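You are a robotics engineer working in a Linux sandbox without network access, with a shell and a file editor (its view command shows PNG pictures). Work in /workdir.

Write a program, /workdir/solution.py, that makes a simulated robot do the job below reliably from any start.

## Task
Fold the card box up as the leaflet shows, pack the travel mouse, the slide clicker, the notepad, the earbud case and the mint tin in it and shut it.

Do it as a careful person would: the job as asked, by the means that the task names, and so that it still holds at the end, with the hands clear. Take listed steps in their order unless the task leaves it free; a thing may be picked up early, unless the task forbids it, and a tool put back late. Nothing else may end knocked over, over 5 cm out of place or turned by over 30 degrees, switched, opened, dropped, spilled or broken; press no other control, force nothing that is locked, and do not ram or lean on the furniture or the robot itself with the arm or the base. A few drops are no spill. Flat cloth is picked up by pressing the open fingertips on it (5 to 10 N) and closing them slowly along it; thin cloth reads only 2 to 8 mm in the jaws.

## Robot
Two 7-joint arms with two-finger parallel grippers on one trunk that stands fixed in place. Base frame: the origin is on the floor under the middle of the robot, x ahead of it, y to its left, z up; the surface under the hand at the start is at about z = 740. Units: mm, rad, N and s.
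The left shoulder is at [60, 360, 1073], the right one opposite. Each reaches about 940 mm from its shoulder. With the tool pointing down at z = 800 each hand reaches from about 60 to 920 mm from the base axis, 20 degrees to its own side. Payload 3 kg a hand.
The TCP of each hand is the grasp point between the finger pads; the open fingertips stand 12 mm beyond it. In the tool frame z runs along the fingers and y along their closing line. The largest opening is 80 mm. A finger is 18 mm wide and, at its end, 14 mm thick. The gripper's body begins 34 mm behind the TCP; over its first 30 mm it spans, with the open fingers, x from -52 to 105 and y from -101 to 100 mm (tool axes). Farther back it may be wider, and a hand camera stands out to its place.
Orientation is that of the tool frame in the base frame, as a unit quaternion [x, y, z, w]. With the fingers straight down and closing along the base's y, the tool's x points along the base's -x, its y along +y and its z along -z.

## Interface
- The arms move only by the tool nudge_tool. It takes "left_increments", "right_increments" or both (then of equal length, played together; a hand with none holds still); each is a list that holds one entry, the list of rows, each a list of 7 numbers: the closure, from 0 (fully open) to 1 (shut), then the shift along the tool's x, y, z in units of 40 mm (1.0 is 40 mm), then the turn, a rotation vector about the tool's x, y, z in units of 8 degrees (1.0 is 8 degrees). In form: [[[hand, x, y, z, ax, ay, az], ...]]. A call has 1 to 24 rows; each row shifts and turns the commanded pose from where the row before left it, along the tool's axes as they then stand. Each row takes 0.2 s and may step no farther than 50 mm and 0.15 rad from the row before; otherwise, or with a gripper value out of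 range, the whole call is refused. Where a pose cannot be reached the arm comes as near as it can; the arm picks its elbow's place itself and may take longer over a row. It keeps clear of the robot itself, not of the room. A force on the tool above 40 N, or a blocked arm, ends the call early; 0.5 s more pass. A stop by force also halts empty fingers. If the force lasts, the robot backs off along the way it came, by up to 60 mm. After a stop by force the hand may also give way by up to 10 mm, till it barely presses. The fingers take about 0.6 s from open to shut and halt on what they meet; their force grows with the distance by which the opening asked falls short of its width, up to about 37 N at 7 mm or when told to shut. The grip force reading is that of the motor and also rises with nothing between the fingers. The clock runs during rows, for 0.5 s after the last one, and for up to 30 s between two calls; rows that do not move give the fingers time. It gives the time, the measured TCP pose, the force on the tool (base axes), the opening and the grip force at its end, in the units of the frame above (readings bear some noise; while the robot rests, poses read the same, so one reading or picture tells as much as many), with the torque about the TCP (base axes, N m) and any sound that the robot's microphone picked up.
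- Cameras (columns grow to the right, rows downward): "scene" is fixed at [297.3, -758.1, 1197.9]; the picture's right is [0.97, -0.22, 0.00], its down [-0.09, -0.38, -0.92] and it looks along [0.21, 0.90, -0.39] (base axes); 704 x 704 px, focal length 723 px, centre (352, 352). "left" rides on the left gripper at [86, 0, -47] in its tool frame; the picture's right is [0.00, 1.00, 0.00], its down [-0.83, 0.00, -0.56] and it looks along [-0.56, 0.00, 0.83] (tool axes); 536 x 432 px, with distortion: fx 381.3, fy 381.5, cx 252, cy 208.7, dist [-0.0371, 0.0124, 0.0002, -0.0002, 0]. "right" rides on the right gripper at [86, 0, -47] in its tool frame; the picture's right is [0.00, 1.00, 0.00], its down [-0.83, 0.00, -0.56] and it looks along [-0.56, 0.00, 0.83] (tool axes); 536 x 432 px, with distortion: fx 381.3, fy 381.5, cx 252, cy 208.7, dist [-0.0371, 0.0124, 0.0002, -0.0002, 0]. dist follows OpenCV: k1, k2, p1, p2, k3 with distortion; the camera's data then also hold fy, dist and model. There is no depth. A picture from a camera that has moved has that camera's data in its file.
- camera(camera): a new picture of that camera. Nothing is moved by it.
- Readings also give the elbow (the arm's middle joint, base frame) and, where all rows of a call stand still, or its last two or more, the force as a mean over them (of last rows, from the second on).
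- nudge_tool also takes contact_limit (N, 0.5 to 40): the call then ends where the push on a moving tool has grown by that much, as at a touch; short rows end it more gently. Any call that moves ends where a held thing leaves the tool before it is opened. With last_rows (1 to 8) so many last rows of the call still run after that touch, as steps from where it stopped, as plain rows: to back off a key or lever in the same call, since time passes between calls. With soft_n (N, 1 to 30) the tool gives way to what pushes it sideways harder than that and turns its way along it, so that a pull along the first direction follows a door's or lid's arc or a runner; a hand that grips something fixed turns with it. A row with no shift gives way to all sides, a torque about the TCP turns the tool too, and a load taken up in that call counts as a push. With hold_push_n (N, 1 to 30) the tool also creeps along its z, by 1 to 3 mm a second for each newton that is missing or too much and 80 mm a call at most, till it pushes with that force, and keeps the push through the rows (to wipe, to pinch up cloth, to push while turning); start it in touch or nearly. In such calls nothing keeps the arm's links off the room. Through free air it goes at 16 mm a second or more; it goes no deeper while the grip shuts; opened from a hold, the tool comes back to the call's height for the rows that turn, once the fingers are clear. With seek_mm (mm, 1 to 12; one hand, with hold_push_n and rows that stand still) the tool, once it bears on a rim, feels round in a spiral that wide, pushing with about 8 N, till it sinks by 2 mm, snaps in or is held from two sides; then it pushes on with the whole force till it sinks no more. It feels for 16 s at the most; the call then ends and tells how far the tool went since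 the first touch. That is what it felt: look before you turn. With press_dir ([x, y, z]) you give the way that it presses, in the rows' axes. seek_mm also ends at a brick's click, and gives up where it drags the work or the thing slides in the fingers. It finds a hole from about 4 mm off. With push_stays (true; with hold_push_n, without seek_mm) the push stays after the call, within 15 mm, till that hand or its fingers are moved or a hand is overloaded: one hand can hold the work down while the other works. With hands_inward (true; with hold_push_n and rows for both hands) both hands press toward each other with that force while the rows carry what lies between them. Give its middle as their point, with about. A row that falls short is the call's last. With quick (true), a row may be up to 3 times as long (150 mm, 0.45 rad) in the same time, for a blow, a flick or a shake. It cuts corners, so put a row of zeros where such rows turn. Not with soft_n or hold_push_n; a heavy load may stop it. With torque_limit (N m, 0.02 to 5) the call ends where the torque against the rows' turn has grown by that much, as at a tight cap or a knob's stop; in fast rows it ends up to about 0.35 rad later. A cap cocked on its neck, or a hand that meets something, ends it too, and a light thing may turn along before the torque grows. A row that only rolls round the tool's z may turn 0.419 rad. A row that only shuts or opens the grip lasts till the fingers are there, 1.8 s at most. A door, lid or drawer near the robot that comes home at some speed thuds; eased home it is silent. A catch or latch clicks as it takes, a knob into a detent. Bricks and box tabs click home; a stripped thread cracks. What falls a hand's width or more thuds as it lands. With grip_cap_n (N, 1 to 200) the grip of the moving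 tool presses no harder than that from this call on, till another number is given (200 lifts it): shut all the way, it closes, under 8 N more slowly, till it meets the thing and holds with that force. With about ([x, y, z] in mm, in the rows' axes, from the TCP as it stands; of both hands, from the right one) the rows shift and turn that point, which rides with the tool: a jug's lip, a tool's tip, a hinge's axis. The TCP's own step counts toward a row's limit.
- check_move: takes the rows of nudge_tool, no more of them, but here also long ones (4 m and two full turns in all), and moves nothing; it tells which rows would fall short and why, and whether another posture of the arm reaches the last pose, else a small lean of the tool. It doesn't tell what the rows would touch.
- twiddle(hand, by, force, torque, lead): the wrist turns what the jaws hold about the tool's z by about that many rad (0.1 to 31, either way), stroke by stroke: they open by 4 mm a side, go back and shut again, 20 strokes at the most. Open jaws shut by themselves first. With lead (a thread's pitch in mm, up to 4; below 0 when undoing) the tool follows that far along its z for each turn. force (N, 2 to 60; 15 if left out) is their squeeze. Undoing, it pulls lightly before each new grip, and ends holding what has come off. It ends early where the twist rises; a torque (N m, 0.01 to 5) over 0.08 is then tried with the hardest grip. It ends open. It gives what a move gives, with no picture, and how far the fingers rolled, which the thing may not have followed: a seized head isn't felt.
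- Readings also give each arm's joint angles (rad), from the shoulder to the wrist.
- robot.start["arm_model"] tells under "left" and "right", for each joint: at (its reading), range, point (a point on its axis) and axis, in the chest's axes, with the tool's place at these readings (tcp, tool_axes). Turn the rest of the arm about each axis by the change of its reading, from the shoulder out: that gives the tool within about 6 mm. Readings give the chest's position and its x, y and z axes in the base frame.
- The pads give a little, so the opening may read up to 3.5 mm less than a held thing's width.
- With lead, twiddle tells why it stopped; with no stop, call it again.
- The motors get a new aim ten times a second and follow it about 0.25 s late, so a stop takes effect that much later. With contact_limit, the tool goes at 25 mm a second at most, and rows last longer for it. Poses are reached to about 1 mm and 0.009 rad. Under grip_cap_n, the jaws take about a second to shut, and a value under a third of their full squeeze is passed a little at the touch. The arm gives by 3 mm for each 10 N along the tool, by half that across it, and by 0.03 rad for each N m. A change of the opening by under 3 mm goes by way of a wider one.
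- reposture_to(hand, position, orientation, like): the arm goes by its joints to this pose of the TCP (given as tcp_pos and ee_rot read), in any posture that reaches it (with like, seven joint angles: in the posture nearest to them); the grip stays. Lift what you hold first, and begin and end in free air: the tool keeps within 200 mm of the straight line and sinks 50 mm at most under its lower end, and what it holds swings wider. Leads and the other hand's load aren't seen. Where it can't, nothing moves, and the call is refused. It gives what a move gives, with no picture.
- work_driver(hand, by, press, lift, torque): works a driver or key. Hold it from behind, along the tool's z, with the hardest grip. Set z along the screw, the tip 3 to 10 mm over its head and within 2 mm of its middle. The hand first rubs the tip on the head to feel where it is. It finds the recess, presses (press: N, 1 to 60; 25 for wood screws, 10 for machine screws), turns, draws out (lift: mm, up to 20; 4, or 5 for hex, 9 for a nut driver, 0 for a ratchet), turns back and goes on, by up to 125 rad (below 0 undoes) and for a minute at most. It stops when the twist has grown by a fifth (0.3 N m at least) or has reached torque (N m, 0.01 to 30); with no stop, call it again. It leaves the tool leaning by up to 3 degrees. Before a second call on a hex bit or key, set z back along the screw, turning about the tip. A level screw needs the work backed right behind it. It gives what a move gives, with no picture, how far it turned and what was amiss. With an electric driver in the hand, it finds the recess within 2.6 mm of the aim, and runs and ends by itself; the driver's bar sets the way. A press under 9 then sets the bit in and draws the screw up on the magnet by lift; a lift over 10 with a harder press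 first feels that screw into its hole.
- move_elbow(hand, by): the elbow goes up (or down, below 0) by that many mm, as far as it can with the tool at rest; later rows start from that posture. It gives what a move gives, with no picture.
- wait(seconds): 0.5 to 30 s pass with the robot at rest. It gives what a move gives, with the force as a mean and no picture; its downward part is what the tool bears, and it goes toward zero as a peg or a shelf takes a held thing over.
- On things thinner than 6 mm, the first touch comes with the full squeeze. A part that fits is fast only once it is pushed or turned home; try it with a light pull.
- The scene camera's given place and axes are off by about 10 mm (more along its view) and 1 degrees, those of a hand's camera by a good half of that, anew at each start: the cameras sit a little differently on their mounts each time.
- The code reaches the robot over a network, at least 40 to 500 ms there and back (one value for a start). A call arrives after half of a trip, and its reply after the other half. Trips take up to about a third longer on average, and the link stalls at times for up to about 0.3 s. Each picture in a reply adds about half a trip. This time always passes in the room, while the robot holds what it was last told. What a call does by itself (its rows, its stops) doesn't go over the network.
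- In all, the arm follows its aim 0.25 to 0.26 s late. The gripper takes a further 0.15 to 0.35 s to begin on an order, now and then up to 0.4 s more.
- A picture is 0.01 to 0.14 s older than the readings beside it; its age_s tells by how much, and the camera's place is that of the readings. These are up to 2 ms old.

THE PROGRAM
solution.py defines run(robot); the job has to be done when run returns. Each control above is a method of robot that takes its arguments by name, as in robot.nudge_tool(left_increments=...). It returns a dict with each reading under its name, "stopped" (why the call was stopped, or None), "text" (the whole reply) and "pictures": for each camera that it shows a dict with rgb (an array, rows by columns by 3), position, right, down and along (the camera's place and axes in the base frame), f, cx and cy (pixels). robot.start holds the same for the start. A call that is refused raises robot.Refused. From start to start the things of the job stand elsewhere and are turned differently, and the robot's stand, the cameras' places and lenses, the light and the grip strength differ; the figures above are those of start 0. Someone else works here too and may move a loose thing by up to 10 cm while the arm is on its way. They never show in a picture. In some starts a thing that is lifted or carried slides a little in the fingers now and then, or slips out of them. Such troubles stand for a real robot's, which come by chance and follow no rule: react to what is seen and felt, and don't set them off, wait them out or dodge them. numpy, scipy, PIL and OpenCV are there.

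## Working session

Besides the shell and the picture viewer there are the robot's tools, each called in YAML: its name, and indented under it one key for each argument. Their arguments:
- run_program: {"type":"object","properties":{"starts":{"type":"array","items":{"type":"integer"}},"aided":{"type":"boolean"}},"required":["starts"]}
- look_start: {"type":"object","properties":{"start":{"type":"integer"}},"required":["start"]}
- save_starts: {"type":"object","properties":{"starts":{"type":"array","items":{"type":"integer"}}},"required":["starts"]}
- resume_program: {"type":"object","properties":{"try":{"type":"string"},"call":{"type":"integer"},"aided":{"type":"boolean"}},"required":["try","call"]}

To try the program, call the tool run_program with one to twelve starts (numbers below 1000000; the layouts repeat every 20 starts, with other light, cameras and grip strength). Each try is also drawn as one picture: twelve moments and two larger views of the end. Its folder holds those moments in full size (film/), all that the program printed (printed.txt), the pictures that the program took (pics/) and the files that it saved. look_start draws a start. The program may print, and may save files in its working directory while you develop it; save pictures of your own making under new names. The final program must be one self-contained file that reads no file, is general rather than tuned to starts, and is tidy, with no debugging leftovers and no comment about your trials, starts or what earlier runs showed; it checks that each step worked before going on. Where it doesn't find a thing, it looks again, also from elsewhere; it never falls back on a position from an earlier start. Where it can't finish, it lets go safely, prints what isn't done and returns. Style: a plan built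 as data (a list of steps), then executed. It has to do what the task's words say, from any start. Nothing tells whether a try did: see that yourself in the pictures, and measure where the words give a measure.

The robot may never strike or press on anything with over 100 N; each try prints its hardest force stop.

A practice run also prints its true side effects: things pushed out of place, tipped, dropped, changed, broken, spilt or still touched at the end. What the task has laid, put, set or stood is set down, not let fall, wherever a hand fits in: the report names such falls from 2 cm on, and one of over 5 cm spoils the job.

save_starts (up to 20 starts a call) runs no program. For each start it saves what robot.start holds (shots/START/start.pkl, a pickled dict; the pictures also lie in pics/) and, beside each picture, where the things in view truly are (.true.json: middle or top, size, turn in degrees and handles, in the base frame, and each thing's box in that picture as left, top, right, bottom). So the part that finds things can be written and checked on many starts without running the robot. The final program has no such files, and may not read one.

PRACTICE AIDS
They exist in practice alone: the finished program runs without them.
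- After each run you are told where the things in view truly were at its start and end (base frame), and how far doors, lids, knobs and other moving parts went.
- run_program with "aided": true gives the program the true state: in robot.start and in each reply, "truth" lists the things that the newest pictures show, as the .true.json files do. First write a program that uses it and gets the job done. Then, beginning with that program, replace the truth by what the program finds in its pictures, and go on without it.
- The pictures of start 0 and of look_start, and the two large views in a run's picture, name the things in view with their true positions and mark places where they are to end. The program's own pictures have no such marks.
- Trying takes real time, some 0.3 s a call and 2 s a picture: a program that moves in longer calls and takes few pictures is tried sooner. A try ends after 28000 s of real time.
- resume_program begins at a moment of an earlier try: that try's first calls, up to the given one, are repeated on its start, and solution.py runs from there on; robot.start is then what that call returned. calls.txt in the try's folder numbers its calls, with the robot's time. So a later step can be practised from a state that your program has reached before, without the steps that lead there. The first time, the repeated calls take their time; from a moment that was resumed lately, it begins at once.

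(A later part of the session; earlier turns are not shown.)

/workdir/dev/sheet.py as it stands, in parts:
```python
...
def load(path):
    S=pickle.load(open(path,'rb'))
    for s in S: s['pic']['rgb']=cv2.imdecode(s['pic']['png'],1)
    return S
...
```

```bash
cd /workdir; for n in 024 025 026 027 028 029 030 031 032 033 034 035 036 037 038; do d=$(ls -d runs/${n}_* 2>/dev/null | head -1); echo "=== $d"; awk '/^def run/{p=1} p' $d/solution.py; done
```

```text
=== runs/024_start10
def run(robot):
    b=Rig(robot); L,R=b.arm['left'],b.arm['right']
    try:
        L.park(); b.shot('scene'); b.fix()
        slide(R,512,180); b.angles()
        c=Crease(b,'left side',(-96.5,-10),(-1,0),(0,-1),48.5)
        R.travel(*c.at(0,130,0),80); b.shot('right'); b.shot('scene'); b.fix()
        hook(R,c,48.5,-2.5,36); clasp(R,c,47,36); b.angles()
        r=seat(R,c); raise_flap(R,c,r); fold(R,c); b.angles()
    except Stop: b.angles('STOP')
=== runs/025_start10
def run(robot):
    b=Rig(robot); L,R=b.arm['left'],b.arm['right']
    try:
        b.fix()
        c=Crease(b,'left side',(-96.5,-10),(-1,0),(0,-1),48.5)
        hook(R,c,48.5,-2.5,36); clasp(R,c,47,36); b.angles()
        r=seat(R,c); raise_flap(R,c,r); fold(R,c); b.angles()
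    except Stop: b.angles('STOP')
=== runs/026_start10
def run(robot):
    b=Rig(robot); L,R=b.arm['left'],b.arm['right']
    try:
        b.shot('scene'); b.fix()
        c=Crease(b,'left side',(-96.5,-10),(-1,0),(0,-1),48.5)
        hold_wall(R,c,42); b.angles('held')
        carry(R,535,170,0); b.angles('carried')
        carry(R,axis=(0,1,0),pivot=(-96.5,0,1.5),tilts=(-8,-16,-24)); b.angles('propped')
        d=Crease(b,'right side',(96.5,10),(1,0),(0,1),48.5)
        L.travel(*d.ledge(62,110,-17,80),80); b.shot('left'); b.shot('scene')
        L.go([d.ledge(62,27,-17,80)],step=15); d.st(L,'beside'); b.angles()
        L.go([d.ledge(40,27,-17,80),d.ledge(40,36,-17,80)],step=8); d.st(L,'hooked'); b.angles()
        carry(R,axis=(0,1,0),pivot=(-96.5,0,1.5),tilts=(-16,)); R.grip(30); b.angles('released')
        R.shift(-R.R[:,2]*45); R.park(); b.shot('scene'); d.st(L,'hooked')
        clasp(L,d,47,36); b.angles()
        r=seat(L,d); raise_flap(L,d,r); fold(L,d); b.angles()
    except Stop: b.angles('STOP')
=== runs/027_start10
def run(robot):
    b=Rig(robot); L,R=b.arm['left'],b.arm['right']
    try:
        b.shot('scene'); b.fix(); edge=405
        c=Crease(b,'left side',(-96.5,-30),(-1,0),(0,-1),48.5)
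        hold_wall(R,c,42); b.angles('held')
        carry(R,edge+48,170,0); b.angles('carried')
        carry(R,axis=(0,1,0),pivot=(-48,0,0),tilts=(-4,-8,-11)); b.angles('propped'); print(R.F)
        d=Crease(b,'right side',(96.5,10),(1,0),(0,1),48.5)
        L.travel(*d.ledge(62,110,-17,80),80); b.shot('left'); b.shot('scene')
        L.go([d.ledge(62,26,-17,80)],step=15); d.st(L,'beside'); b.angles()
        L.go([d.ledge(40,26,-17,80),d.ledge(40,36,-17,80)],step=8); d.st(L,'hooked'); b.angles()
        carry(R,axis=(0,1,0),pivot=(-48,0,0),tilts=(-9,)); R.grip(30); b.angles('released')
        R.shift(-R.R[:,2]*45); R.shift([0,-300,20]); R.park(); b.shot('scene'); d.st(L,'hooked')
        clasp(L,d,47,36,gaps=(48,20,0)); b.angles()
        r=seat(L,d); raise_flap(L,d,r); fold(L,d,hold=8); b.angles()
    except Stop: b.angles('STOP')
=== runs/028_start10
def run(robot):
    b=Rig(robot); L,R=b.arm['left'],b.arm['right']
    try:
        b.shot('scene'); b.fix(); edge=405
        c=Crease(b,'left side',(-96.5,-30),(-1,0),(0,-1),48.5)
        hold_wall(R,c,42); b.angles('held')
        carry(R,edge+56,170,0); b.angles('carried')
        carry(R,axis=(0,1,0),pivot=(-56,0,0),tilts=(-4,-8,-11)); b.angles('propped'); print(R.F)
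        d=Crease(b,'right side',(96.5,10),(1,0),(0,1),48.5)
        L.travel(*d.ledge(62,110,-17,60),60); b.shot('left'); b.shot('scene')
        L.go([d.ledge(62,26,-17,60)],step=15); d.st(L,'beside'); b.angles()
        L.go([d.ledge(39,26,-17,60),d.ledge(39,36,-17,60)],step=8); d.st(L,'hooked'); b.angles()
        R.grip(70); b.angles('released'); clasp(L,d); b.angles()
        R.shift(-R.R[:,2]*45); R.shift([0,-300,20]); R.park(); b.shot('scene'); d.st(L,'hooked')
        r=seat(L,d); raise_flap(L,d,r); fold(L,d,hold=8); b.angles()
        b.fix(); hold_wall(L,d,42); carry(L,edge+120,170,0); L.grip(30); L.shift(UP*40); b.angles('carried'); b.fix()
        pin(L,(0,215),(0,1))
        ear(R,-1,-1,1); ear(R,1,-1,1); b.angles()
    except Stop: b.angles('STOP')
=== runs/029_start10
def run(robot):
    b=Rig(robot); L,R=b.arm['left'],b.arm['right']
    try:
        b.shot('scene'); b.fix(); edge=405
        L.shift(UP*70); pin(R,(0,-160),(0,-1),pen=8)
        ear(L,1,1,1); ear(L,-1,1,-1); R.shift(UP*80); b.angles(); b.fix()
        d=Crease(b,'right side',(96.5,25),(1,0),(0,1),48.5)
        hold_wall(L,d,42); carry(L,edge+120,270,0); b.angles('carried')
        carry(L,axis=(0,1,0),pivot=(-96.5,0,0),tilts=(-6,-12,-18)); b.angles('propped')
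        for n in ('inner wall','front wall','wall top'): print(n,b.L(b.T[n]['centre']),b.L(b.T[n]['pivot']))
        t=Tilted(b,(0,1,0),(-96.5,0,0),-18)
        f=Crease(t,'inner wall',(60,-137.4),(0,-1),(-1,0),48)
        R.travel(*f.ledge(62,50,-25,80),80); b.shot('right'); b.shot('scene')
        R.go([f.ledge(62,-12,-25,80)],step=15); fst(R,'beside')
        R.go([f.ledge(39,-12,-25,80),f.ledge(39,6,-25,80)],step=8); fst(R,'hooked'); b.shot('scene')
    except Stop: b.angles('STOP')
=== runs/030_start10
def run(robot):
    b=Rig(robot); L,R=b.arm['left'],b.arm['right']
    try:
        b.shot('scene'); b.fix(); edge=405
        L.held=(b.L(L.p),b.Rb.T@L.R)
        carry(L,axis=(0,1,0),pivot=(-130,0,0),tilts=(-6,-12,-17)); b.angles('propped')
        for n in ('inner wall','front wall','wall top'): print(n,b.L(b.T[n]['centre']),b.L(b.T[n]['pivot']))
        t=Tilted(b,(0,1,0),(-130,0,0),-17); X=15
        f=Crease(t,'inner wall',(X,-137.4),(0,-1),(-1,0),48)
        R.travel(*f.ledge(62,50,-25,74),74); b.shot('right'); b.shot('scene')
        R.go([f.ledge(62,-10,-25,74)],step=15); fst(R,'beside')
        R.go([f.ledge(39,-10,-25,74),f.ledge(39,6,-25,74)],step=8); fst(R,'hooked')
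        L.grip(60); fst(R,'freed'); R.grip(0); fst(R,'clasped'); b.shot('scene')
        L.shift(UP*40); L.travel(b.W([0,220,140]),b.Rb@frame([0,0,-1],[0,1,0]),80)
        f=Crease(b,'inner wall',(X,-137.4),(0,-1),(-1,0),48)
        R.go([f.at(0,50,0)],step=8,ang=0.07,rest=1); fst(R,'level')
        R.go([f.at(0,10,0)],step=5,contact_limit=7,ok=True); fst(R,'seat'); r=b.L(R.pos)[2]-1.5-4; print(r)
        b.fix(); pin(L,(0,200),(0,1),pen=9); b.fix(); fst(R,'pinned')
        g=Crease(b,'front wall',(b.L(R.pos)[0],-81.5),(0,-1),(-1,0),50)
        def held(theta,psi):
            c=chain(theta,psi)+r*np.array([cosd(psi),sind(psi)]); return g.at(c[0],c[1],psi-90)
        psi=lambda th:90+max(0,th-20)*0.45
        for ths in ((10,20,30),(40,50,60),(70,80),(86,90)):
            R.go([held(th,psi(th)) for th in ths],rest=1); fst(R,'th%d'%ths[-1])
        b.shot('scene'); b.call('wait',seconds=3)
        R.go([held(th,p) for th,p in ((80,112),(70,103),(60,94),(52,86))],rest=1); fst(R,'back')
        R.grip(30); fst(R,'open'); R.shift(-R.R[:,2]*40); fst(R,'free'); b.shot('scene')
    except Stop: b.angles('STOP')
=== runs/031_start10
def run(robot):
    b=Rig(robot); L,R=b.arm['left'],b.arm['right']
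    try:
        b.shot('scene'); b.fix(); edge=405
        r=b.L(R.pos)[2]-1.5-3; print(r)
        R.go([(R.p+np.array([-10,-140,0]),R.R)],step=12,rest=1); b.fix(); fst(R,'drawn')
        pin(L,(0,200),(0,1),pen=9); b.fix(); fst(R,'pinned')
        g=Crease(b,'front wall',(b.L(R.pos)[0],-81.5),(0,-1),(-1,0),50)
        def held(theta,psi,pen=0):
            c=chain(theta,psi)+r*np.array([cosd(psi),sind(psi)]); return g.at(c[0],c[1]-pen,psi-90)
        psi=lambda th:90+max(0,th-20)*0.5
        for ths in ((10,20,30),(40,50,60),(70,80),(88,96)):
            R.go([held(th,psi(th),2) for th in ths],rest=1); fst(R,'th%d'%ths[-1])
        b.shot('scene'); b.call('wait',seconds=3)
        R.go([held(th,p) for th,p in ((80,120),(70,112),(60,104),(52,96))],rest=1); fst(R,'back')
        R.grip(30); fst(R,'open'); R.shift(-R.R[:,2]*40); fst(R,'free'); b.shot('scene')
    except Stop: b.angles('STOP')
=== runs/032_start10
def run(robot):
    b=Rig(robot); L,R=b.arm['left'],b.arm['right']
    try:
        b.fix(); roll_in(R)
    except Stop: b.angles('STOP')
=== runs/033_start10
def run(robot):
    b=Rig(robot); L,R=b.arm['left'],b.arm['right']
    try:
        b.shot('scene'); b.shot('right'); b.fix(); fst(R,'start')
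        R.gap_aim=0; R.grip(0,1,grip_cap_n=10); fst(R,'soft')
        for k in range(9):
            R.shift(-UP*(4 if k<3 else 2.5),step=2,rest=2); fst(R,'down%d'%k)
            if R.F[2]>31: break
        R.grip(0,2,grip_cap_n=200); fst(R,'hard')
        R.grip(36); fst(R,'open'); R.shift(UP*70); b.shot('scene'); fst(R,'free')
    except Stop: b.angles('STOP')
=== runs/034_start10
def run(robot):
    b=Rig(robot); L,R=b.arm['left'],b.arm['right']
    try:
        b.shot('scene'); b.shot('right'); b.fix(); fst(R,'start'); print(list(b.last))
        for k in range(9):
            R.shift(-UP*2.5,step=2,rest=2); fst(R,'down%d'%k)
            if R.F[2]>31: break
        print(b.last['text'])
        R.shift(UP*70); b.shot('scene'); fst(R,'free')
    except Stop: b.angles('STOP')
=== runs/035_start10
def run(robot):
    b=Rig(robot); L,R=b.arm['left'],b.arm['right']
    try:
        b.shot('scene'); b.fix(); edge=405
        L.shift(UP*60); L.travel([560,480,950],frame([0,0,-1],[0,1,0]),80)
        hold_front(R); carry(R,edge+102,50,0); R.grip(40); R.shift(UP*45); b.shot('scene'); b.fix()
        c=Crease(b,'left lid wing',(-92.5,215),(-1,0),(0,-1),40.5)
        hook(R,c,40.5,-2.5,30); b.shot('right'); clasp(R,c); r=seat(R,c); print(r); raise_flap(R,c,r,top=90); fold(R,c,f0=45,hold=8); b.angles()
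        R.shift(UP*45); b.fix(); hold_front(R); carry(R,edge+125,50,0)
        carry(R,pivot=(0,-83,0),tilts=(4,8,11)); b.angles('pitched')
        d=Crease(b,'right lid wing',(92.5,215),(1,0),(0,1),40.5)
        L.travel(*d.ledge(54,110,-17,60),60); b.shot('left'); b.shot('scene'); d.st(L,'above'); b.angles()
        L.go([d.ledge(54,24,-17,60)],step=15); d.st(L,'beside'); b.angles()
    except Stop: b.angles('STOP')
=== runs/036_start10
def run(robot):
    b=Rig(robot); L,R=b.arm['left'],b.arm['right']
    try:
        b.shot('scene'); b.shot('left'); b.fix(); edge=405; b.o=np.array([530,50,740.]); b.yaw=0; b.Rb=np.eye(3)
        R.held=(np.array([0,-78.5,38]),frame([0,0,-1],[-1,0,0]))
        def prop_take(d,name):
            L.travel(*d.ledge(d.len+14,110,-20,80),80); b.shot('left')
            L.go([d.ledge(d.len+14,25,-20,80)],step=15); d.st(L,'beside'); b.angles()
            L.go([d.ledge(d.len-9,25,-20,80),d.ledge(d.len-9,34,-20,80)],step=8); d.st(L,'hooked')
            carry(R,pivot=(0,-83,0),tilts=(4,0)); R.grip(70); d.st(L,'lowered'); clasp(L,d); b.angles()
            R.shift(UP*45)
            r=seat(L,d,-20); print(r); raise_flap(L,d,r,top=90,tau=-20); fold(L,d,f0=45,hold=8 if name=='flap' else 2); b.angles()
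            L.shift(UP*45); b.shot('scene'); b.fix()
        prop_take(Crease(b,'right lid wing',(92.5,215),(1,0),(0,1),40.5),'wing')
        hold_front(R); carry(R,edge+125,50,0); carry(R,pivot=(0,-83,0),tilts=(4,8)); b.angles('pitched')
        prop_take(Crease(b,'lid flap',(0,283),(0,1),(-1,0),40),'flap')
    except Stop: b.angles('STOP')
=== runs/037_start10
def run(robot):
    b=Rig(robot); L,R=b.arm['left'],b.arm['right']
    try:
        b.shot('scene'); b.shot('left'); b.fix(); b.o+=np.array([4.5,0,0])
        c=Crease(b,'right lid wing',(92.5,215),(1,0),(0,1),40.5); a=L; r=40
        for f in (80,92,100,106,111,116,121):
            a.go([c.on(r,f,f-90,np.interp(f,[66,100],[2,8]))],rest=2); c.st(a,'f%d'%f); print(a.F,a.M,a.q)
        b.shot('scene')
    except Stop: b.angles('STOP'); print(b.last['text'][-600:])
=== runs/038_start10
def run(robot):
    b=Rig(robot); L,R=b.arm['left'],b.arm['right']
    try:
        b.shot('scene'); b.shot('left'); b.fix(); edge=405
        def prop_take(d):
            L.travel(*d.ledge(d.len+14,110,-20,80),80); b.shot('left')
            L.go([d.ledge(d.len+14,25,-20,80)],step=15); d.st(L,'beside'); b.angles()
            L.go([d.ledge(d.len-9,25,-20,80),d.ledge(d.len-9,34,-20,80)],step=8); d.st(L,'hooked')
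            carry(R,pivot=(0,-83,0),tilts=(4,0)); R.grip(70); d.st(L,'lowered'); clasp(L,d); b.angles()
            R.shift(UP*45)
        def rest(d,top,hold):
            r=seat(L,d,-20); print(r); raise_flap(L,d,r,top=92,tau=-20); fold(L,d,f0=47,hold=hold,top=top); b.angles()
            L.shift(UP*45); b.shot('scene'); b.fix()
        rest(Crease(b,'right lid wing',(92.5,215),(1,0),(0,1),40.5),138,2)
        hold_front(R); carry(R,edge+125,50,0); carry(R,pivot=(0,-83,0),tilts=(4,8)); b.angles('pitched')
        d=Crease(b,'lid flap',(0,283),(0,1),(-1,0),40); prop_take(d); rest(d,146,8)
    except Stop: b.angles('STOP')
```

```bash
cd /workdir; for n in 046 047 049 050; do d=$(ls -d runs/${n}_* 2>/dev/null | head -1); echo "=== $d"; awk '/^def run/{p=1} p' $d/solution.py; done; cat dev/t_collect.py; cat dev/vis.py; cat dev/items_test.py; cat dev/kin.py; cat dev/p.sh
```

```text
=== runs/046_start10
def run(robot):
    b=Rig(robot); L,R=b.arm['left'],b.arm['right']
    try:
        L.shift(UP*60); b.shot('scene'); b.fix(); edge=405
        hold_front(R); carry(R,edge+125,100,0); carry(R,pivot=(0,-83,0),tilts=(5,9,13)); b.angles('pitched')
        L.travel(*slant(b,345,100,-60),80,z=920); b.shot('scene'); lst(L,'above')
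        L.go([slant(b,345,33,-60),slant(b,262,33,-60)],step=15); lst(L,'under')
        L.go([slant(b,262,48,-60)],step=15); carry(R,pivot=(0,-83,0),tilts=(8,4,0)); lst(L,'lowered')
        L.go([lid_pose(b,a*.86,a*.14,np.interp(a,[25,60],[140,128]),60) for a in (25,35,45,55,65,75,85,95,105)],step=20,rest=1); lst(L,'up')
        b.call('wait',seconds=10)
        L.go([lid_pose(b,a,0,128,60) for a in (85,70,55,40,32)],step=20,rest=1); L.shift([0,60,0]); lst(L,'back')
        R.grip(36); R.go([(b.W([0,-78.5,17.5]),R.R)],step=3,contact_limit=30,ok=True); lst(R,'press'); R.shift(UP*70); b.shot('scene'); b.fix(); lst(R,'free')
        for it in ITEMS: pack(R,*it)
        b.shot('scene'); b.angles()
    except Stop: b.angles('STOP')
=== runs/047_start10
def run(robot):
    b=Rig(robot); L,R=b.arm['left'],b.arm['right']
    try:
        b.shot('scene'); b.fix(); edge=405
        R.travel(b.W([0,-78.5,80]),b.Rb@frame([0,0,-1],[-1,0,0]),30); R.go([(b.W([0,-78.5,26]),R.R)],step=15)
        for z in (20,17,14,11,8):
            R.go([(b.W([0,-78.5,z]),R.R)],step=2,rest=2,ok=True); lst(R,'press')
            if R.F[2]>27: break
        R.shift(UP*80); b.shot('scene'); b.fix(); lst(R,'free'); R.shift([0,-100,0])
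        R.travel(*slant(b,-120,36,55),80); R.go([slant(b,-88.5,36,55)],step=10); b.shot('scene'); lst(R,'stop'); print(R.q)
        L.sync(); L.go([lid_pose(b,30,0,135,60)]+[lid_pose(b,a*.86,a*.14,np.interp(a,[60,100],[135,100]),60) for a in (45,60,75,90,100)],step=20,rest=2); lst(L,'up')
        for lam in (20,30,40,50,60,66):
            L.go([lid_pose(b,90,lam,np.interp(lam,[10,40],[100,70]),50)],step=15,rest=2,ok=True); lst(L,lam)
        b.shot('scene')
        R.go([slant(b,-125,40,55),slant(b,-125,92,55)],step=15); lst(L,'R off'); b.shot('scene')
        for y in (-95,-85,-78,-72):
            R.go([slant(b,y,92,55)],step=5,rest=2,ok=True); lst(R,'tuck'); print('     L',L.F)
        b.shot('scene')
    except Stop: b.angles('STOP')
=== runs/049_start10
def run(robot):
    b=Rig(robot); L,R=b.arm['left'],b.arm['right']
    try:
        b.shot('scene'); b.fix(); edge=405; lst(L,'start')
        L.go([lid2(b,45,0,0,65),lid2(b,42,20,0,35),lid2(b,38,40,0,3)],step=10,rest=2); lst(L,'rolled'); print(L.q)
        L.go([lid2(b,30,40,3),lid2(b,24,40,9)],step=4,rest=2); lst(L,'pressed'); b.shot('scene')
        R.go([slant(b,-125,40,55),tuck(b,24,40,33)],step=15); lst(L,'R off'); b.shot('scene')
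        for k in ((24,60,30),(22,80,30),(21,100,30),(18,104,26),(15,106,20),(12.5,108,15)):
            both(b,[lid2(b,k[0],40,9)],[tuck(b,*k)],3); lst(L,k); print('     R',R.F,b.L(R.pos))
        b.shot('scene'); R.shift([0,-30,0],step=8,rest=2); lst(L,'R off'); R.shift([0,-50,30]); b.shot('scene')
        for g in (8,3,0,-3):
            L.go([lid2(b,g,40,9)],step=5,rest=3,ok=True); lst(L,g); print(L.M)
        b.call('wait',seconds=3); lst(L,'held')
        L.shift(UP*14,step=4,rest=3); lst(L,'off'); L.shift(UP*25,step=10,rest=3); lst(L,'off'); L.shift(UP*100,step=20,rest=3); lst(L,'free'); b.call('wait',seconds=30); b.shot('scene'); b.shot('left'); lst(L,'later')
    except Stop: b.angles('STOP')
=== runs/050_start10
def run(robot):
    b=Rig(robot); L,R=b.arm['left'],b.arm['right']
    try:
        b.shot('scene'); b.fix(); L.park(); R.shift(UP*60)
        P=lambda z:(b.W([0,-78.5,z+12.2]),b.Rb@frame([0,0,-1],[0,1,0]))
        R.travel(*P(70),80); b.shot('right'); R.go([P(54)],step=8)
        for z in (50,47,44,42,40,38,36,34):
            R.go([P(z)],step=2,rest=2,ok=True); lst(R,'press'); print(b.ang('inner wall'))
            if R.F[2]>34: break
        R.shift(UP*40); b.shot('scene'); lst(R,'free'); b.call('wait',seconds=30); lst(R,'later'); print(b.ang('inner wall'))
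    except Stop: b.angles('STOP')

import pickle
def run(robot):
    rig=Rig(robot); L,R=rig.left,rig.right; T={}; shots=[]
    def note(r):
        for t in r.get('truth') or []: T[t['name']]=t
    note(robot.start); note(rig.call('camera',camera='scene'))
    def shot(a,tag):
        pic=a.picture(); note(rig.last); pic=dict(pic); pic['png']=cv2.imencode('.png',pic.pop('rgb'))[1]
        shots.append(dict(tag=tag,side=a.side,pic=pic,p=a.pos,R=a.ori,truth=dict(T),gap=a.gap))
    def view(a,tag,eye,h,t):
        try: a.travel(viewpoint(eye,h,t),940)
        except Hitch as e: print(tag,e,rig.last['text'][-400:])
        shot(a,tag)
    view(R,'R1',vec(490,-170,1170),0,30); view(L,'L1',vec(470,260,1170),0,28)
    b=T['card box']; c=vec(*b['centre'][:2])+rot(UP,b['yaw'])@vec(0,60)
    R.park()
    view(L,'L2',c+vec(0,110,1060),-90,15); view(L,'L3',c+vec(-20,-90,1060),65,15); view(L,'L4',c+vec(-110,30,960),0,5); L.park()
    view(R,'R2',c+vec(0,-190,1040),90,15); view(R,'R3',c+vec(-110,-80,1020),15,10); view(R,'R4',c+vec(70,-110,1020),165,15); view(R,'R5',c+vec(0,-270,950),90,5)
    for n,turn in (('travel mouse',0),('slide clicker',0),('notepad',0),('earbud case',90),('mint tin',90)):
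        t=T[n]; h=wrap(t['yaw']+turn-90-60,180)+60
        try: R.travel(Pose(vec(*t['centre'][:2],935),downward(h),80),935)
        except Hitch as e: print(n,e)
        shot(R,'hi '+n)
        if t['centre'][1]>T['blue bag roll']['centre'][1]+150:
            R.shift(-UP*110); shot(R,'lo '+n)
    pickle.dump(shots,open('shots.pkl','wb')); print(rig.last['t'])
import sys,glob,time,pickle; sys.path.insert(0,'/workdir/dev')
import sheet as sh
exec(open('/workdir/src/a_base.py').read()+open('/workdir/src/b_sight.py').read())
np.set_printoptions(precision=2,suppress=True,linewidth=220)
def views(path,lenses=None):
    S=sh.load(path); lenses=lenses or {'left':Lens(),'right':Lens()}
    for s in S: s['v']=View(s['pic'],lenses[s['side']],Pose(s['p'],s['R'],s['gap']))
    return S,lenses
def draw(v,shapes,reach=3,gain=1.3):
    im=np.clip(v.camera['rgb']*gain*(0.6+0.4*v.free[...,None]),0,255).astype(np.uint8)
    for s in shapes:
        _,_,uv,_=s.rim(v); _,_,e,n,ok=s.match(v,reach)
        for p,q,k,m in zip(uv,e,ok,n):
            cv2.circle(im,tuple(int(round(a)) for a in p),1,(0,255,0) if k and abs((p-q)@m)<2 else (255,0,0),-1)
    return im
exec(open('/workdir/dev/vis.py').read())
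IT={'travel mouse':('blue',(54,89,28),(25,36,14),0),'slide clicker':('black',(32,100,18),(5,5,5),0),'notepad':('yellow',(50,50,20),(1,1,1),0),'earbud case':('white',(44,56,22),(8,8,8),90),'mint tin':('green',(60,42,19),(4,4,4),0)}
ims=[]
for r in sorted(glob.glob('runs/052*')):
    S,ln=views(r+'/shots.pkl'); T=S[0]['truth']; t=T['card box']; b=Box(*t['centre'][:2],740); b.state[2]=t['yaw']
    sp=np.zeros(len(b.state)); sp[:3]=20,20,5; V=[s['v'] for s in S[:9]]; sp[3]=5
    f=b.fit(V[1:],sp,(30,20,12,8,5,4,3,3),True); print(r,f.share,b.state[:4],t['centre'],t['yaw']); t0=time.time()
    try: e=find_table_edge(V[:2],740); print('edge',e.origin,e.axes[:,0],T['blue bag roll']['centre'][0]-100)
    except Hitch as x: print(x)
    l=find_leaflet(V[:5],740,520); L=S[-1]['truth'].get('box leaflet',dict(centre=0,yaw=0)); print('leaf',l.point([96,0,0]),np.degrees(np.arctan2(l.axes[1,0],l.axes[0,0]))-90,L['centre'],L['yaw'],time.time()-t0)
    shapes=[]
    for c in ('blue','black','green'):
        s=Solid(c,(52,52,164),(26,26,2),740); q=s.spot(V[:1],[(x,y) for x in range(300,800,80) for y in range(-520,-100,80)],42); print(c,round(q,2),s.state[:2]-T[c+' bag roll']['centre'][:2]); shapes.append(s)
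    for n,(c,ex,ra,turn) in IT.items():
        s=Solid(c,ex,ra,740); q=s.spot(V[:1],[(520,-170)],300); er=lambda t:np.r_[s.state[:2]-t['centre'][:2],wrap(s.state[2]-t['yaw']-turn,90 if n=='notepad' else 180)]
        out=[round(q,2),er(T[n])]; shapes.append(Solid(c,ex,ra,740)); shapes[-1].state=s.state.copy()
        for z in S[9:]:
            if n in z['tag']: q=s.spot([z['v']],[s.state.copy()],110); out+=[z['tag'][:2],round(q,2),er(z['truth'][n])]; last=draw(z['v'],[s],4)
        print(n,*out); ims.append(last)
    ims.append(draw(V[0],shapes,4)); print(time.time()-t0)
sh.sheet(ims,'pics/t.png',6,.5)
import numpy as np, pickle
from scipy.spatial.transform import Rotation as Rot
def rodr(a,t):
    K=np.array([[0,-a[2],a[1]],[a[2],0,-a[0]],[-a[1],a[0],0]]); return np.eye(3)+np.sin(t)*K+(1-np.cos(t))*K@K
class Kin:
    def __init__(s,m):
        s.at=np.array(m['at']); s.lo,s.hi=np.array(m['range']).T; s.pt=np.array(m['point'])+[0,0,1073]; s.ax=np.array(m['axis']); s.ax/=np.linalg.norm(s.ax,axis=1)[:,None]
        s.tcp=np.array(m['tcp'])+[0,0,1073]; s.R0=Rot.from_matrix(np.array(m['tool_axes']).T).as_matrix()
    def fk(s,q):
        R=np.eye(3); t=np.zeros(3); P=[];A=[]
        for i in range(7):
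            P.append(R@s.pt[i]+t); A.append(R@s.ax[i]); Q=rodr(s.ax[i],q[i]-s.at[i]); t=R@(s.pt[i]-Q@s.pt[i])+t; R=R@Q
        return R@s.tcp+t,R@s.R0,np.array(P),np.array(A)
    def ik(s,q,p,R,it=30):
        q=q.copy()
        for k in range(it):
            tp,tR,P,A=s.fk(q); e=np.r_[(p-tp)/300,Rot.from_matrix(R@tR.T).as_rotvec()]
            if np.abs(e).max()<3e-4 and k>1: break
            J=np.vstack([np.cross(A,tp-P).T/300,A.T]); m=np.minimum(q-s.lo,s.hi-q)
            g=np.where(m<.35,(.35-m)*np.sign(s.lo+s.hi-2*q),0)*.5; g[2]-=.03*q[2]
            free=np.ones(7)
            for _ in range(3):
                Jf=J*free; Ji=Jf.T@np.linalg.inv(Jf@Jf.T+1e-4*np.eye(6)); d=Ji@e+(np.eye(7)-Ji@Jf)@(g*free)*(k<it-8)
                d*=min(1,.3/max(1e-9,np.abs(d).max())); bad=((q+d>s.hi)|(q+d<s.lo))&(free>0)
                if not bad.any(): break
                free[bad]=0
            q=np.clip(q+d,s.lo,s.hi)
        tp,tR,_,_=s.fk(q)
        return q,np.linalg.norm(p-tp),np.degrees(Rot.from_matrix(R@tR.T).magnitude())
#!/bin/bash
d=$(ls -d runs/* | sort | tail -1); echo $d; cut -c1-${1:-230} $d/printed.txt; tail -1 $d/calls.txt
```

View /workdir/start0/pics/000_scene.png

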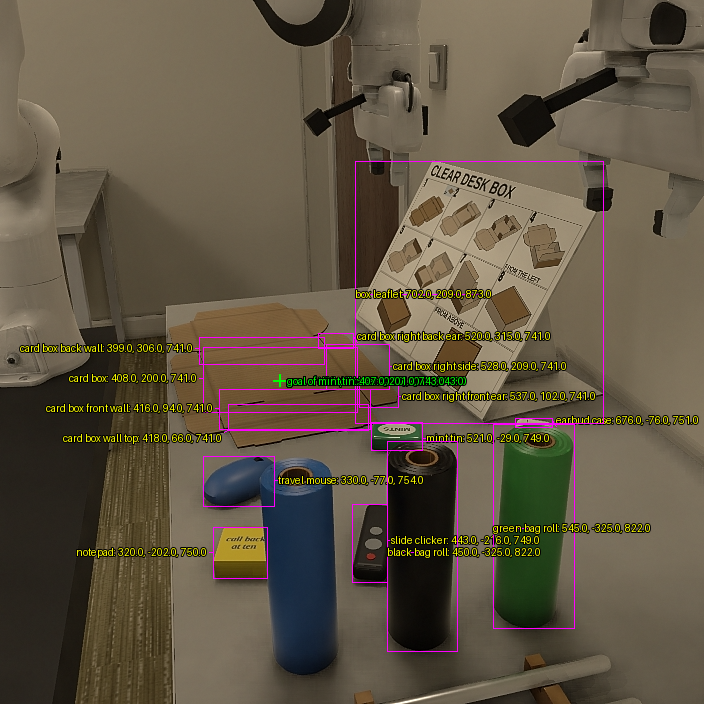

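```bash
cd /workdir; for n in 039 040 041 042 043 044 045; do d=$(ls -d runs/${n}_* 2>/dev/null | head -1); echo "=== $d"; awk '/^def run/{p=1} p' $d/solution.py; done; ls pics | head -50
```

```text
=== runs/039_start10
def run(robot):
    b=Rig(robot); L,R=b.arm['left'],b.arm['right']
    try:
        b.shot('scene'); b.fix(); edge=405
        hold_front(R); carry(R,edge+125,100,0); carry(R,pivot=(0,-83,0),tilts=(5,9,13)); b.angles('pitched')
        z=np.array([0,-sind(60),-cosd(60)]); Rl=frame(z,[0,-1,0]); tip=lambda y,h:(b.W([0,y,h])-12.2*z,Rl)
        L.travel(*tip(300,100),80); b.shot('left'); b.shot('scene'); print(b.L(b.T['lid flap']['pivot']))
        L.go([tip(300,36),tip(262,36)],step=15); lst(L,'under')
        L.go([tip(262,48)],step=15); carry(R,pivot=(0,-83,0),tilts=(8,4,0)); lst(L,'lowered')
        for al in ((25,35,45),(55,65,75),(85,95,105)):
            L.go([lid_pose(b,a*.6,a*.4,np.interp(a,[25,60],[140,128]),60) for a in al],step=20,rest=1); lst(L,al[-1]); b.shot('scene')
    except Stop: b.angles('STOP')
=== runs/040_start10
def run(robot):
    b=Rig(robot); L,R=b.arm['left'],b.arm['right']
    try:
        b.shot('scene'); b.fix(); edge=405
        c=Crease(b,'lid flap',(0,283),(0,1),(-1,0),40); c.st(L,'start')
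        L.go([otip(c,-15,8,20,20),otip(c,-15,7,10,36),otip(c,-15,6,0,50)],step=6,rest=2,grip_cap_n=200,ok=True); c.st(L,'open')
        for z in (3,0,-3):
            L.go([otip(c,-17,z,0,50)],step=3,rest=2,ok=True); c.st(L,'z%d'%z)
        b.call('wait',seconds=2)
        L.go([otip(c,-17,8,0,50),otip(c,-12,16,0,50),otip(c,0,22,0,50),otip(c,10,24,0,50)],step=6,rest=2,ok=True); c.st(L,'SET')
        L.shift(UP*45); b.shot('scene'); b.fix(); b.angles()
        hold_front(R); carry(R,edge+125,100,0); carry(R,pivot=(0,-83,0),tilts=(5,9,13)); b.angles('pitched')
        z=np.array([0,-sind(60),-cosd(60)]); Rl=frame(z,[0,-1,0]); tip=lambda y,h:(b.W([0,y,h])-12.2*z,Rl)
        L.travel(*tip(330,100),80); b.shot('scene'); lst(L,'above')
        L.go([tip(330,30)],step=15); lst(L,'down'); b.shot('scene')
        for y in (300,285,275,268):
            L.go([tip(y,30)],step=15); lst(L,y); b.shot('scene')
    except Stop: b.angles('STOP')
=== runs/041_start10
def run(robot):
    b=Rig(robot); L,R=b.arm['left'],b.arm['right']
    try:
        b.shot('scene'); b.fix(); edge=405
        c=Crease(b,'lid flap',(0,283),(0,1),(-1,0),40); c.st(L,'start')
        L.sync(); L.gap_aim=0; L.grip(0,1,grip_cap_n=3); c.st(L,'cap')
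        rc=20
        for f in (130,138,146,154,162,168):
            tau=np.interp(f,[124,168],[33,18]); g=3+(40-rc)*sind(f-90-tau)
            x,z=rc*cosd(f)+1.5*sind(f),1.5+rc*sind(f)-1.5*cosd(f)
            L.go([otip(c,x,z-5,tau,g)[:2]],step=3,rest=2,ok=True); c.st(L,f); print(x,z,g)
        b.call('wait',seconds=3)
        way=[]
        for f in (160,150,140,130,120,110,100):
            tau=min(np.interp(f,[124,168],[33,18]),f-90); g=3+(40-rc)*sind(f-90-tau)
            way.append(otip(c,rc*cosd(f)+1.5*sind(f),1.5+rc*sind(f)-1.5*cosd(f)-1,tau,g)[:2])
        L.go(way,step=6,rest=1,ok=True); c.st(L,'back'); L.grip(30,grip_cap_n=200); c.st(L,'SET')
        L.shift(UP*45); b.shot('scene'); b.fix(); b.angles()
        hold_front(R); carry(R,edge+125,100,0); carry(R,pivot=(0,-83,0),tilts=(5,9,13)); b.angles('pitched')
        z=np.array([0,-sind(60),-cosd(60)]); Rl=frame(z,[0,-1,0]); tip=lambda y,h:(b.W([0,y,h])-12.2*z,Rl)
        L.travel(*tip(330,100),80,z=920); b.shot('scene'); lst(L,'above')
        L.go([tip(330,33),tip(262,33)],step=15); lst(L,'under')
        L.go([tip(262,48)],step=15); carry(R,pivot=(0,-83,0),tilts=(8,4,0)); lst(L,'lowered')
        for al in ((25,35,45),(55,65,75),(85,95,105)):
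            L.go([lid_pose(b,a*.8,a*.2,np.interp(a,[25,60],[140,128]),60) for a in al],step=20,rest=1); lst(L,al[-1])
        b.shot('scene')
    except Stop: b.angles('STOP')
=== runs/042_start10
def run(robot):
    b=Rig(robot); L,R=b.arm['left'],b.arm['right']
    try:
        b.shot('scene'); b.fix(); edge=405
        c=Crease(b,'lid flap',(0,283),(0,1),(-1,0),40)
        hold_front(R); carry(R,edge+125,100,0); b.shot('scene'); b.fix()
        push_over(L,c,160,2,f0=75); b.shot('scene')
        push_over(L,c,170,2,f0=80); b.shot('scene'); L.shift(UP*60)
        carry(R,pivot=(0,-83,0),tilts=(5,9,13)); b.angles('pitched')
        z=np.array([0,-sind(60),-cosd(60)]); Rl=frame(z,[0,-1,0]); tip=lambda y,h:(b.W([0,y,h])-12.2*z,Rl)
        L.travel(*tip(330,100),80,z=920); b.shot('scene'); lst(L,'above')
        L.go([tip(330,33),tip(262,33)],step=15); lst(L,'under')
        L.go([tip(262,48)],step=15); carry(R,pivot=(0,-83,0),tilts=(8,4,0)); lst(L,'lowered')
        for al in ((25,35,45),(55,65,75),(85,95,105)):
            L.go([lid_pose(b,a*.8,a*.2,np.interp(a,[25,60],[140,128]),60) for a in al],step=20,rest=1); lst(L,al[-1])
        b.shot('scene')
    except Stop: b.angles('STOP')
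=== runs/043_start10
def run(robot):
    b=Rig(robot); L,R=b.arm['left'],b.arm['right']
    try:
        b.shot('scene'); b.fix(); edge=405
        R.grip(40); R.shift(UP*50); R.shift([0,-150,0]); R.park(); b.shot('scene'); lst(L,'alone')
        for lam in (20,30,40,50,60,70,76,82,86,90,92):
            L.go([lid_pose(b,90,lam,128,min(60,90-lam) if lam<90 else 0)],step=15,rest=2); lst(L,lam)
            if lam in (50,76,86,92): b.shot('scene')
        b.call('wait',seconds=3); lst(L,'held')
        L.shift(UP*15,rest=3); lst(L,'off'); L.shift(UP*60,rest=3); lst(L,'free'); b.call('wait',seconds=10); b.shot('scene'); lst(L,'later')
    except Stop: b.angles('STOP')
=== runs/044_start10
def run(robot):
    b=Rig(robot); L,R=b.arm['left'],b.arm['right']
    try:
        b.shot('scene'); b.fix(); edge=405
        L.go([lid_pose(b,a,0,128,60) for a in (85,70,55,40,30)],step=20,rest=1); lst(L,'back')
        R.grip(40); R.shift(UP*50); R.shift([0,-100,0])
        z=np.array([0,sind(55),-cosd(55)]); Rr=b.Rb@frame(z,[0,1,0]); tip=lambda y,h:(b.W(np.array([0,y,h])-12.2*z),Rr)
        R.travel(*tip(-120,36),80); R.go([tip(-88.5,36)],step=10); b.shot('scene'); lst(R,'stop'); print(R.q)
        L.go([lid_pose(b,a*.86,a*.14,128,60) for a in (45,60,75,90,100)],step=20,rest=2); lst(L,'up')
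        for lam in (20,30,40,50,60):
            L.go([lid_pose(b,90,lam,128,min(60,90-lam))],step=15,rest=2,ok=True); lst(L,lam)
        b.shot('scene'); R.shift([0,-120,0]); lst(L,'alone')
        for lam in (70,76,82,86,90,92):
            L.go([lid_pose(b,90,lam,128,min(60,90-lam) if lam<90 else 0)],step=15,rest=2,ok=True); lst(L,lam)
            if lam in (76,86,92): b.shot('scene')
        b.call('wait',seconds=3); lst(L,'held')
        L.shift(UP*15,rest=3); lst(L,'off'); L.shift(UP*60,rest=3); lst(L,'free'); b.call('wait',seconds=10); b.shot('scene'); lst(L,'later')
    except Stop: b.angles('STOP')
=== runs/045_start10
def run(robot):
    b=Rig(robot); L,R=b.arm['left'],b.arm['right']
    try:
        b.shot('scene'); b.fix(); edge=405
        np.set_printoptions(precision=2)
        for t in (5,10,15,30,30,30):
            b.call('wait',seconds=t); print(b.last['t'],L.F,b.ang('lid'),b.last['text'][-200:].replace('\n',' ') if t==5 else '')
        L.shift(-UP*4,step=2,rest=3); lst(L,'deeper'); L.shift(-UP*4,step=2,rest=3); lst(L,'deeper'); b.shot('scene')
        L.shift(UP*18,step=4,rest=3); lst(L,'off'); L.shift(UP*25,step=10,rest=3); lst(L,'off'); L.shift(UP*100,step=20,rest=3); lst(L,'free'); b.call('wait',seconds=10); b.shot('scene'); lst(L,'later')
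    except Stop: b.angles('STOP')
blank.png
g.png
leaf.png
leafall.png
plan.png
rect.png
sheet0.png
sheet1.png
t.png
```

```bash
cd /workdir; cat dev/util.py | head -60; cat dev/sheet.py; ls shots/0 shots/0/pics; python3 -c "
import json
print(json.dumps(json.load(open('shots/0/pics/000_scene.true.json')))[:2500])"
```

```text
import numpy as np, json, cv2
from PIL import Image
def load(path):
    c=json.load(open(path+'.json')); c={k:(np.array(v) if isinstance(v,list) else v) for k,v in c.items()}
    c['rgb']=np.array(Image.open(path+'.png').convert('RGB')); return c
def project(c,P):
    d=np.asarray(P,float)-c['position']
    z=d@c['along']; x=d@c['right']/z; y=d@c['down']/z
    if 'dist' in c:
        k1,k2,p1,p2,k3=c['dist']; r2=x*x+y*y; g=1+k1*r2+k2*r2*r2+k3*r2**3
        x,y=x*g+2*p1*x*y+p2*(r2+2*x*x), y*g+p1*(r2+2*y*y)+2*p2*x*y
    return np.stack([c['cx']+c['f']*x,c['cy']+c.get('fy',c['f'])*y],-1)
def rectify(c,o,yaw,xr,yr,z,s=3):
    a=np.radians(yaw); X,Y=np.meshgrid(np.arange(xr[0],xr[1],1/s),np.arange(yr[0],yr[1],1/s),indexing='ij')
    P=np.stack([o[0]+X*np.cos(a)-Y*np.sin(a),o[1]+X*np.sin(a)+Y*np.cos(a),np.full_like(X,z)],-1)
    uv=project(c,P).astype(np.float32)
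    return cv2.remap(c['rgb'],uv[...,0],uv[...,1],cv2.INTER_CUBIC)
import sys,pickle,cv2,numpy as np
from PIL import Image
def load(path):
    S=pickle.load(open(path,'rb'))
    for s in S: s['pic']['rgb']=cv2.imdecode(s['pic']['png'],1)
    return S
def sheet(ims,out,cols=3,scale=1,labels=None):
    ims=[cv2.resize(i,None,fx=scale,fy=scale,interpolation=cv2.INTER_AREA if scale<1 else cv2.INTER_CUBIC) for i in ims]
    h,w=ims[0].shape[:2]; rows=(len(ims)+cols-1)//cols; W=np.zeros((rows*h,cols*w,3),np.uint8)
    for k,i in enumerate(ims):
        if labels: i=cv2.putText(i.copy(),labels[k],(4,14),0,.45,(255,255,0),1)
        W[k//cols*h:k//cols*h+h,k%cols*w:k%cols*w+w]=i
    Image.fromarray(W).save(out)
if __name__=='__main__':
    S=load(sys.argv[1]); a,b=int(sys.argv[2]),int(sys.argv[3]); sc=float(sys.argv[4]) if len(sys.argv)>4 else 1
    sheet([s['pic']['rgb'] for s in S[a:b]],'pics/t.png',int(3/sc),sc,['%d %s'%(a+k,s['tag']) for k,s in enumerate(S[a:b])])
shots/0:
pics
start.pkl

shots/0/pics:
000_left.json
000_left.png
000_left.true.json
000_right.json
000_right.png
000_right.true.json
000_scene.json
000_scene.png
000_scene.true.json
{"time_s": 0.0, "things": [{"name": "card box", "centre": [408.0, 200.0, 741.0], "size": [193.0, 163.0, 3.0], "yaw": 5.0, "tilt": 0, "foot_top_z": [740.0, 743.0], "box": [203, 347, 357, 412]}, {"name": "travel mouse", "centre": [330.0, -77.0, 754.0], "size": [54.0, 89.0, 28.0], "yaw": -62.0, "tilt": 0, "foot_top_z": [740.0, 768.0], "box": [203, 456, 274, 506]}, {"name": "card box inside", "top": [407.0, 201.0, 743.0], "size": [166.0, 126.0], "yaw": 5.0}, {"name": "slide clicker", "centre": [443.0, -216.0, 749.0], "size": [32.0, 100.0, 18.0], "yaw": 157.0, "tilt": 0, "foot_top_z": [740.0, 758.0], "box": [352, 504, 387, 582]}, {"name": "notepad",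 "centre": [320.0, -202.0, 750.0], "size": [50.0, 50.0, 20.0], "yaw": -15.0, "tilt": 0, "foot_top_z": [740.0, 760.0], "box": [213, 527, 267, 578]}, {"name": "earbud case", "centre": [676.0, -76.0, 751.0], "size": [56.0, 44.0, 22.0], "yaw": 56.0, "tilt": 0, "foot_top_z": [740.0, 762.0], "box": [515, 418, 552, 427]}, {"name": "mint tin", "centre": [521.0, -29.0, 749.0], "size": [60.0, 42.0, 19.0], "yaw": 162.0, "tilt": 0, "foot_top_z": [740.0, 759.0], "box": [371, 422, 422, 450]}, {"name": "box leaflet", "centre": [702.0, 209.0, 873.0], "size": [420.0, 193.0, 265.0], "yaw": -81.0, "tilt": 0, "foot_top_z": [740.0, 1005.0], "box": [355, 161, 603, 423]}, {"name": "green bag roll", "centre": [545.0, -325.0, 822.0], "size": [52.0, 52.0, 164.0], "yaw": -90.0, "tilt": 0, "foot_top_z": [740.0, 904.0], "box": [493, 424, 574, 628]}, {"name": "card box right side", "centre": [528.0, 209.0, 741.0], "moves": "turns", "axis": [0.08, -1.0, 0.0], "pivot": [504.0, 207.0, 741.0], "now": 0.0, "shut_open": [90.0, 0.0], "box": [326, 344, 389, 389]}, {"name": "card box right front ear", "centre": [537.0, 102.0, 741.0], "handles": [[534.0, 79.0, 741.0]], "moves": "turns", "axis": [-1.0, -0.08, 0.0], "pivot": [535.0, 131.0, 741.0], "now": -0.0, "shut_open": [90.0, 0.0], "box": [359, 383, 398, 407]}, {"name": "black bag roll", "centre": [450.0, -325.0, 822.0], "size": [52.0, 52.0, 164.0], "yaw": -90.0, "tilt": 0, "foot_top_z": [740.0, 904.0], "box": [387, 441, 457, 651]}, {"name": "card box right back ear", "centre": [520.0, 315.0, 741.0], "handles": [[514.0, 335.0, 741.0]], "moves": "turns", "axis": [1.0, 0.08, 0.0], "pivot": [523.0, 287.0, 741.0], "now": 0.0, "shut_open": [90.0, 0.0], "box": [318, 333, 353, 348]}, {"name": "card box front wall", "centre": [416.0, 94.0, 741.0], "moves": "turns",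 "axis": [-1.0, -0.08, 0.0], "pivot": [414.0, 11
```

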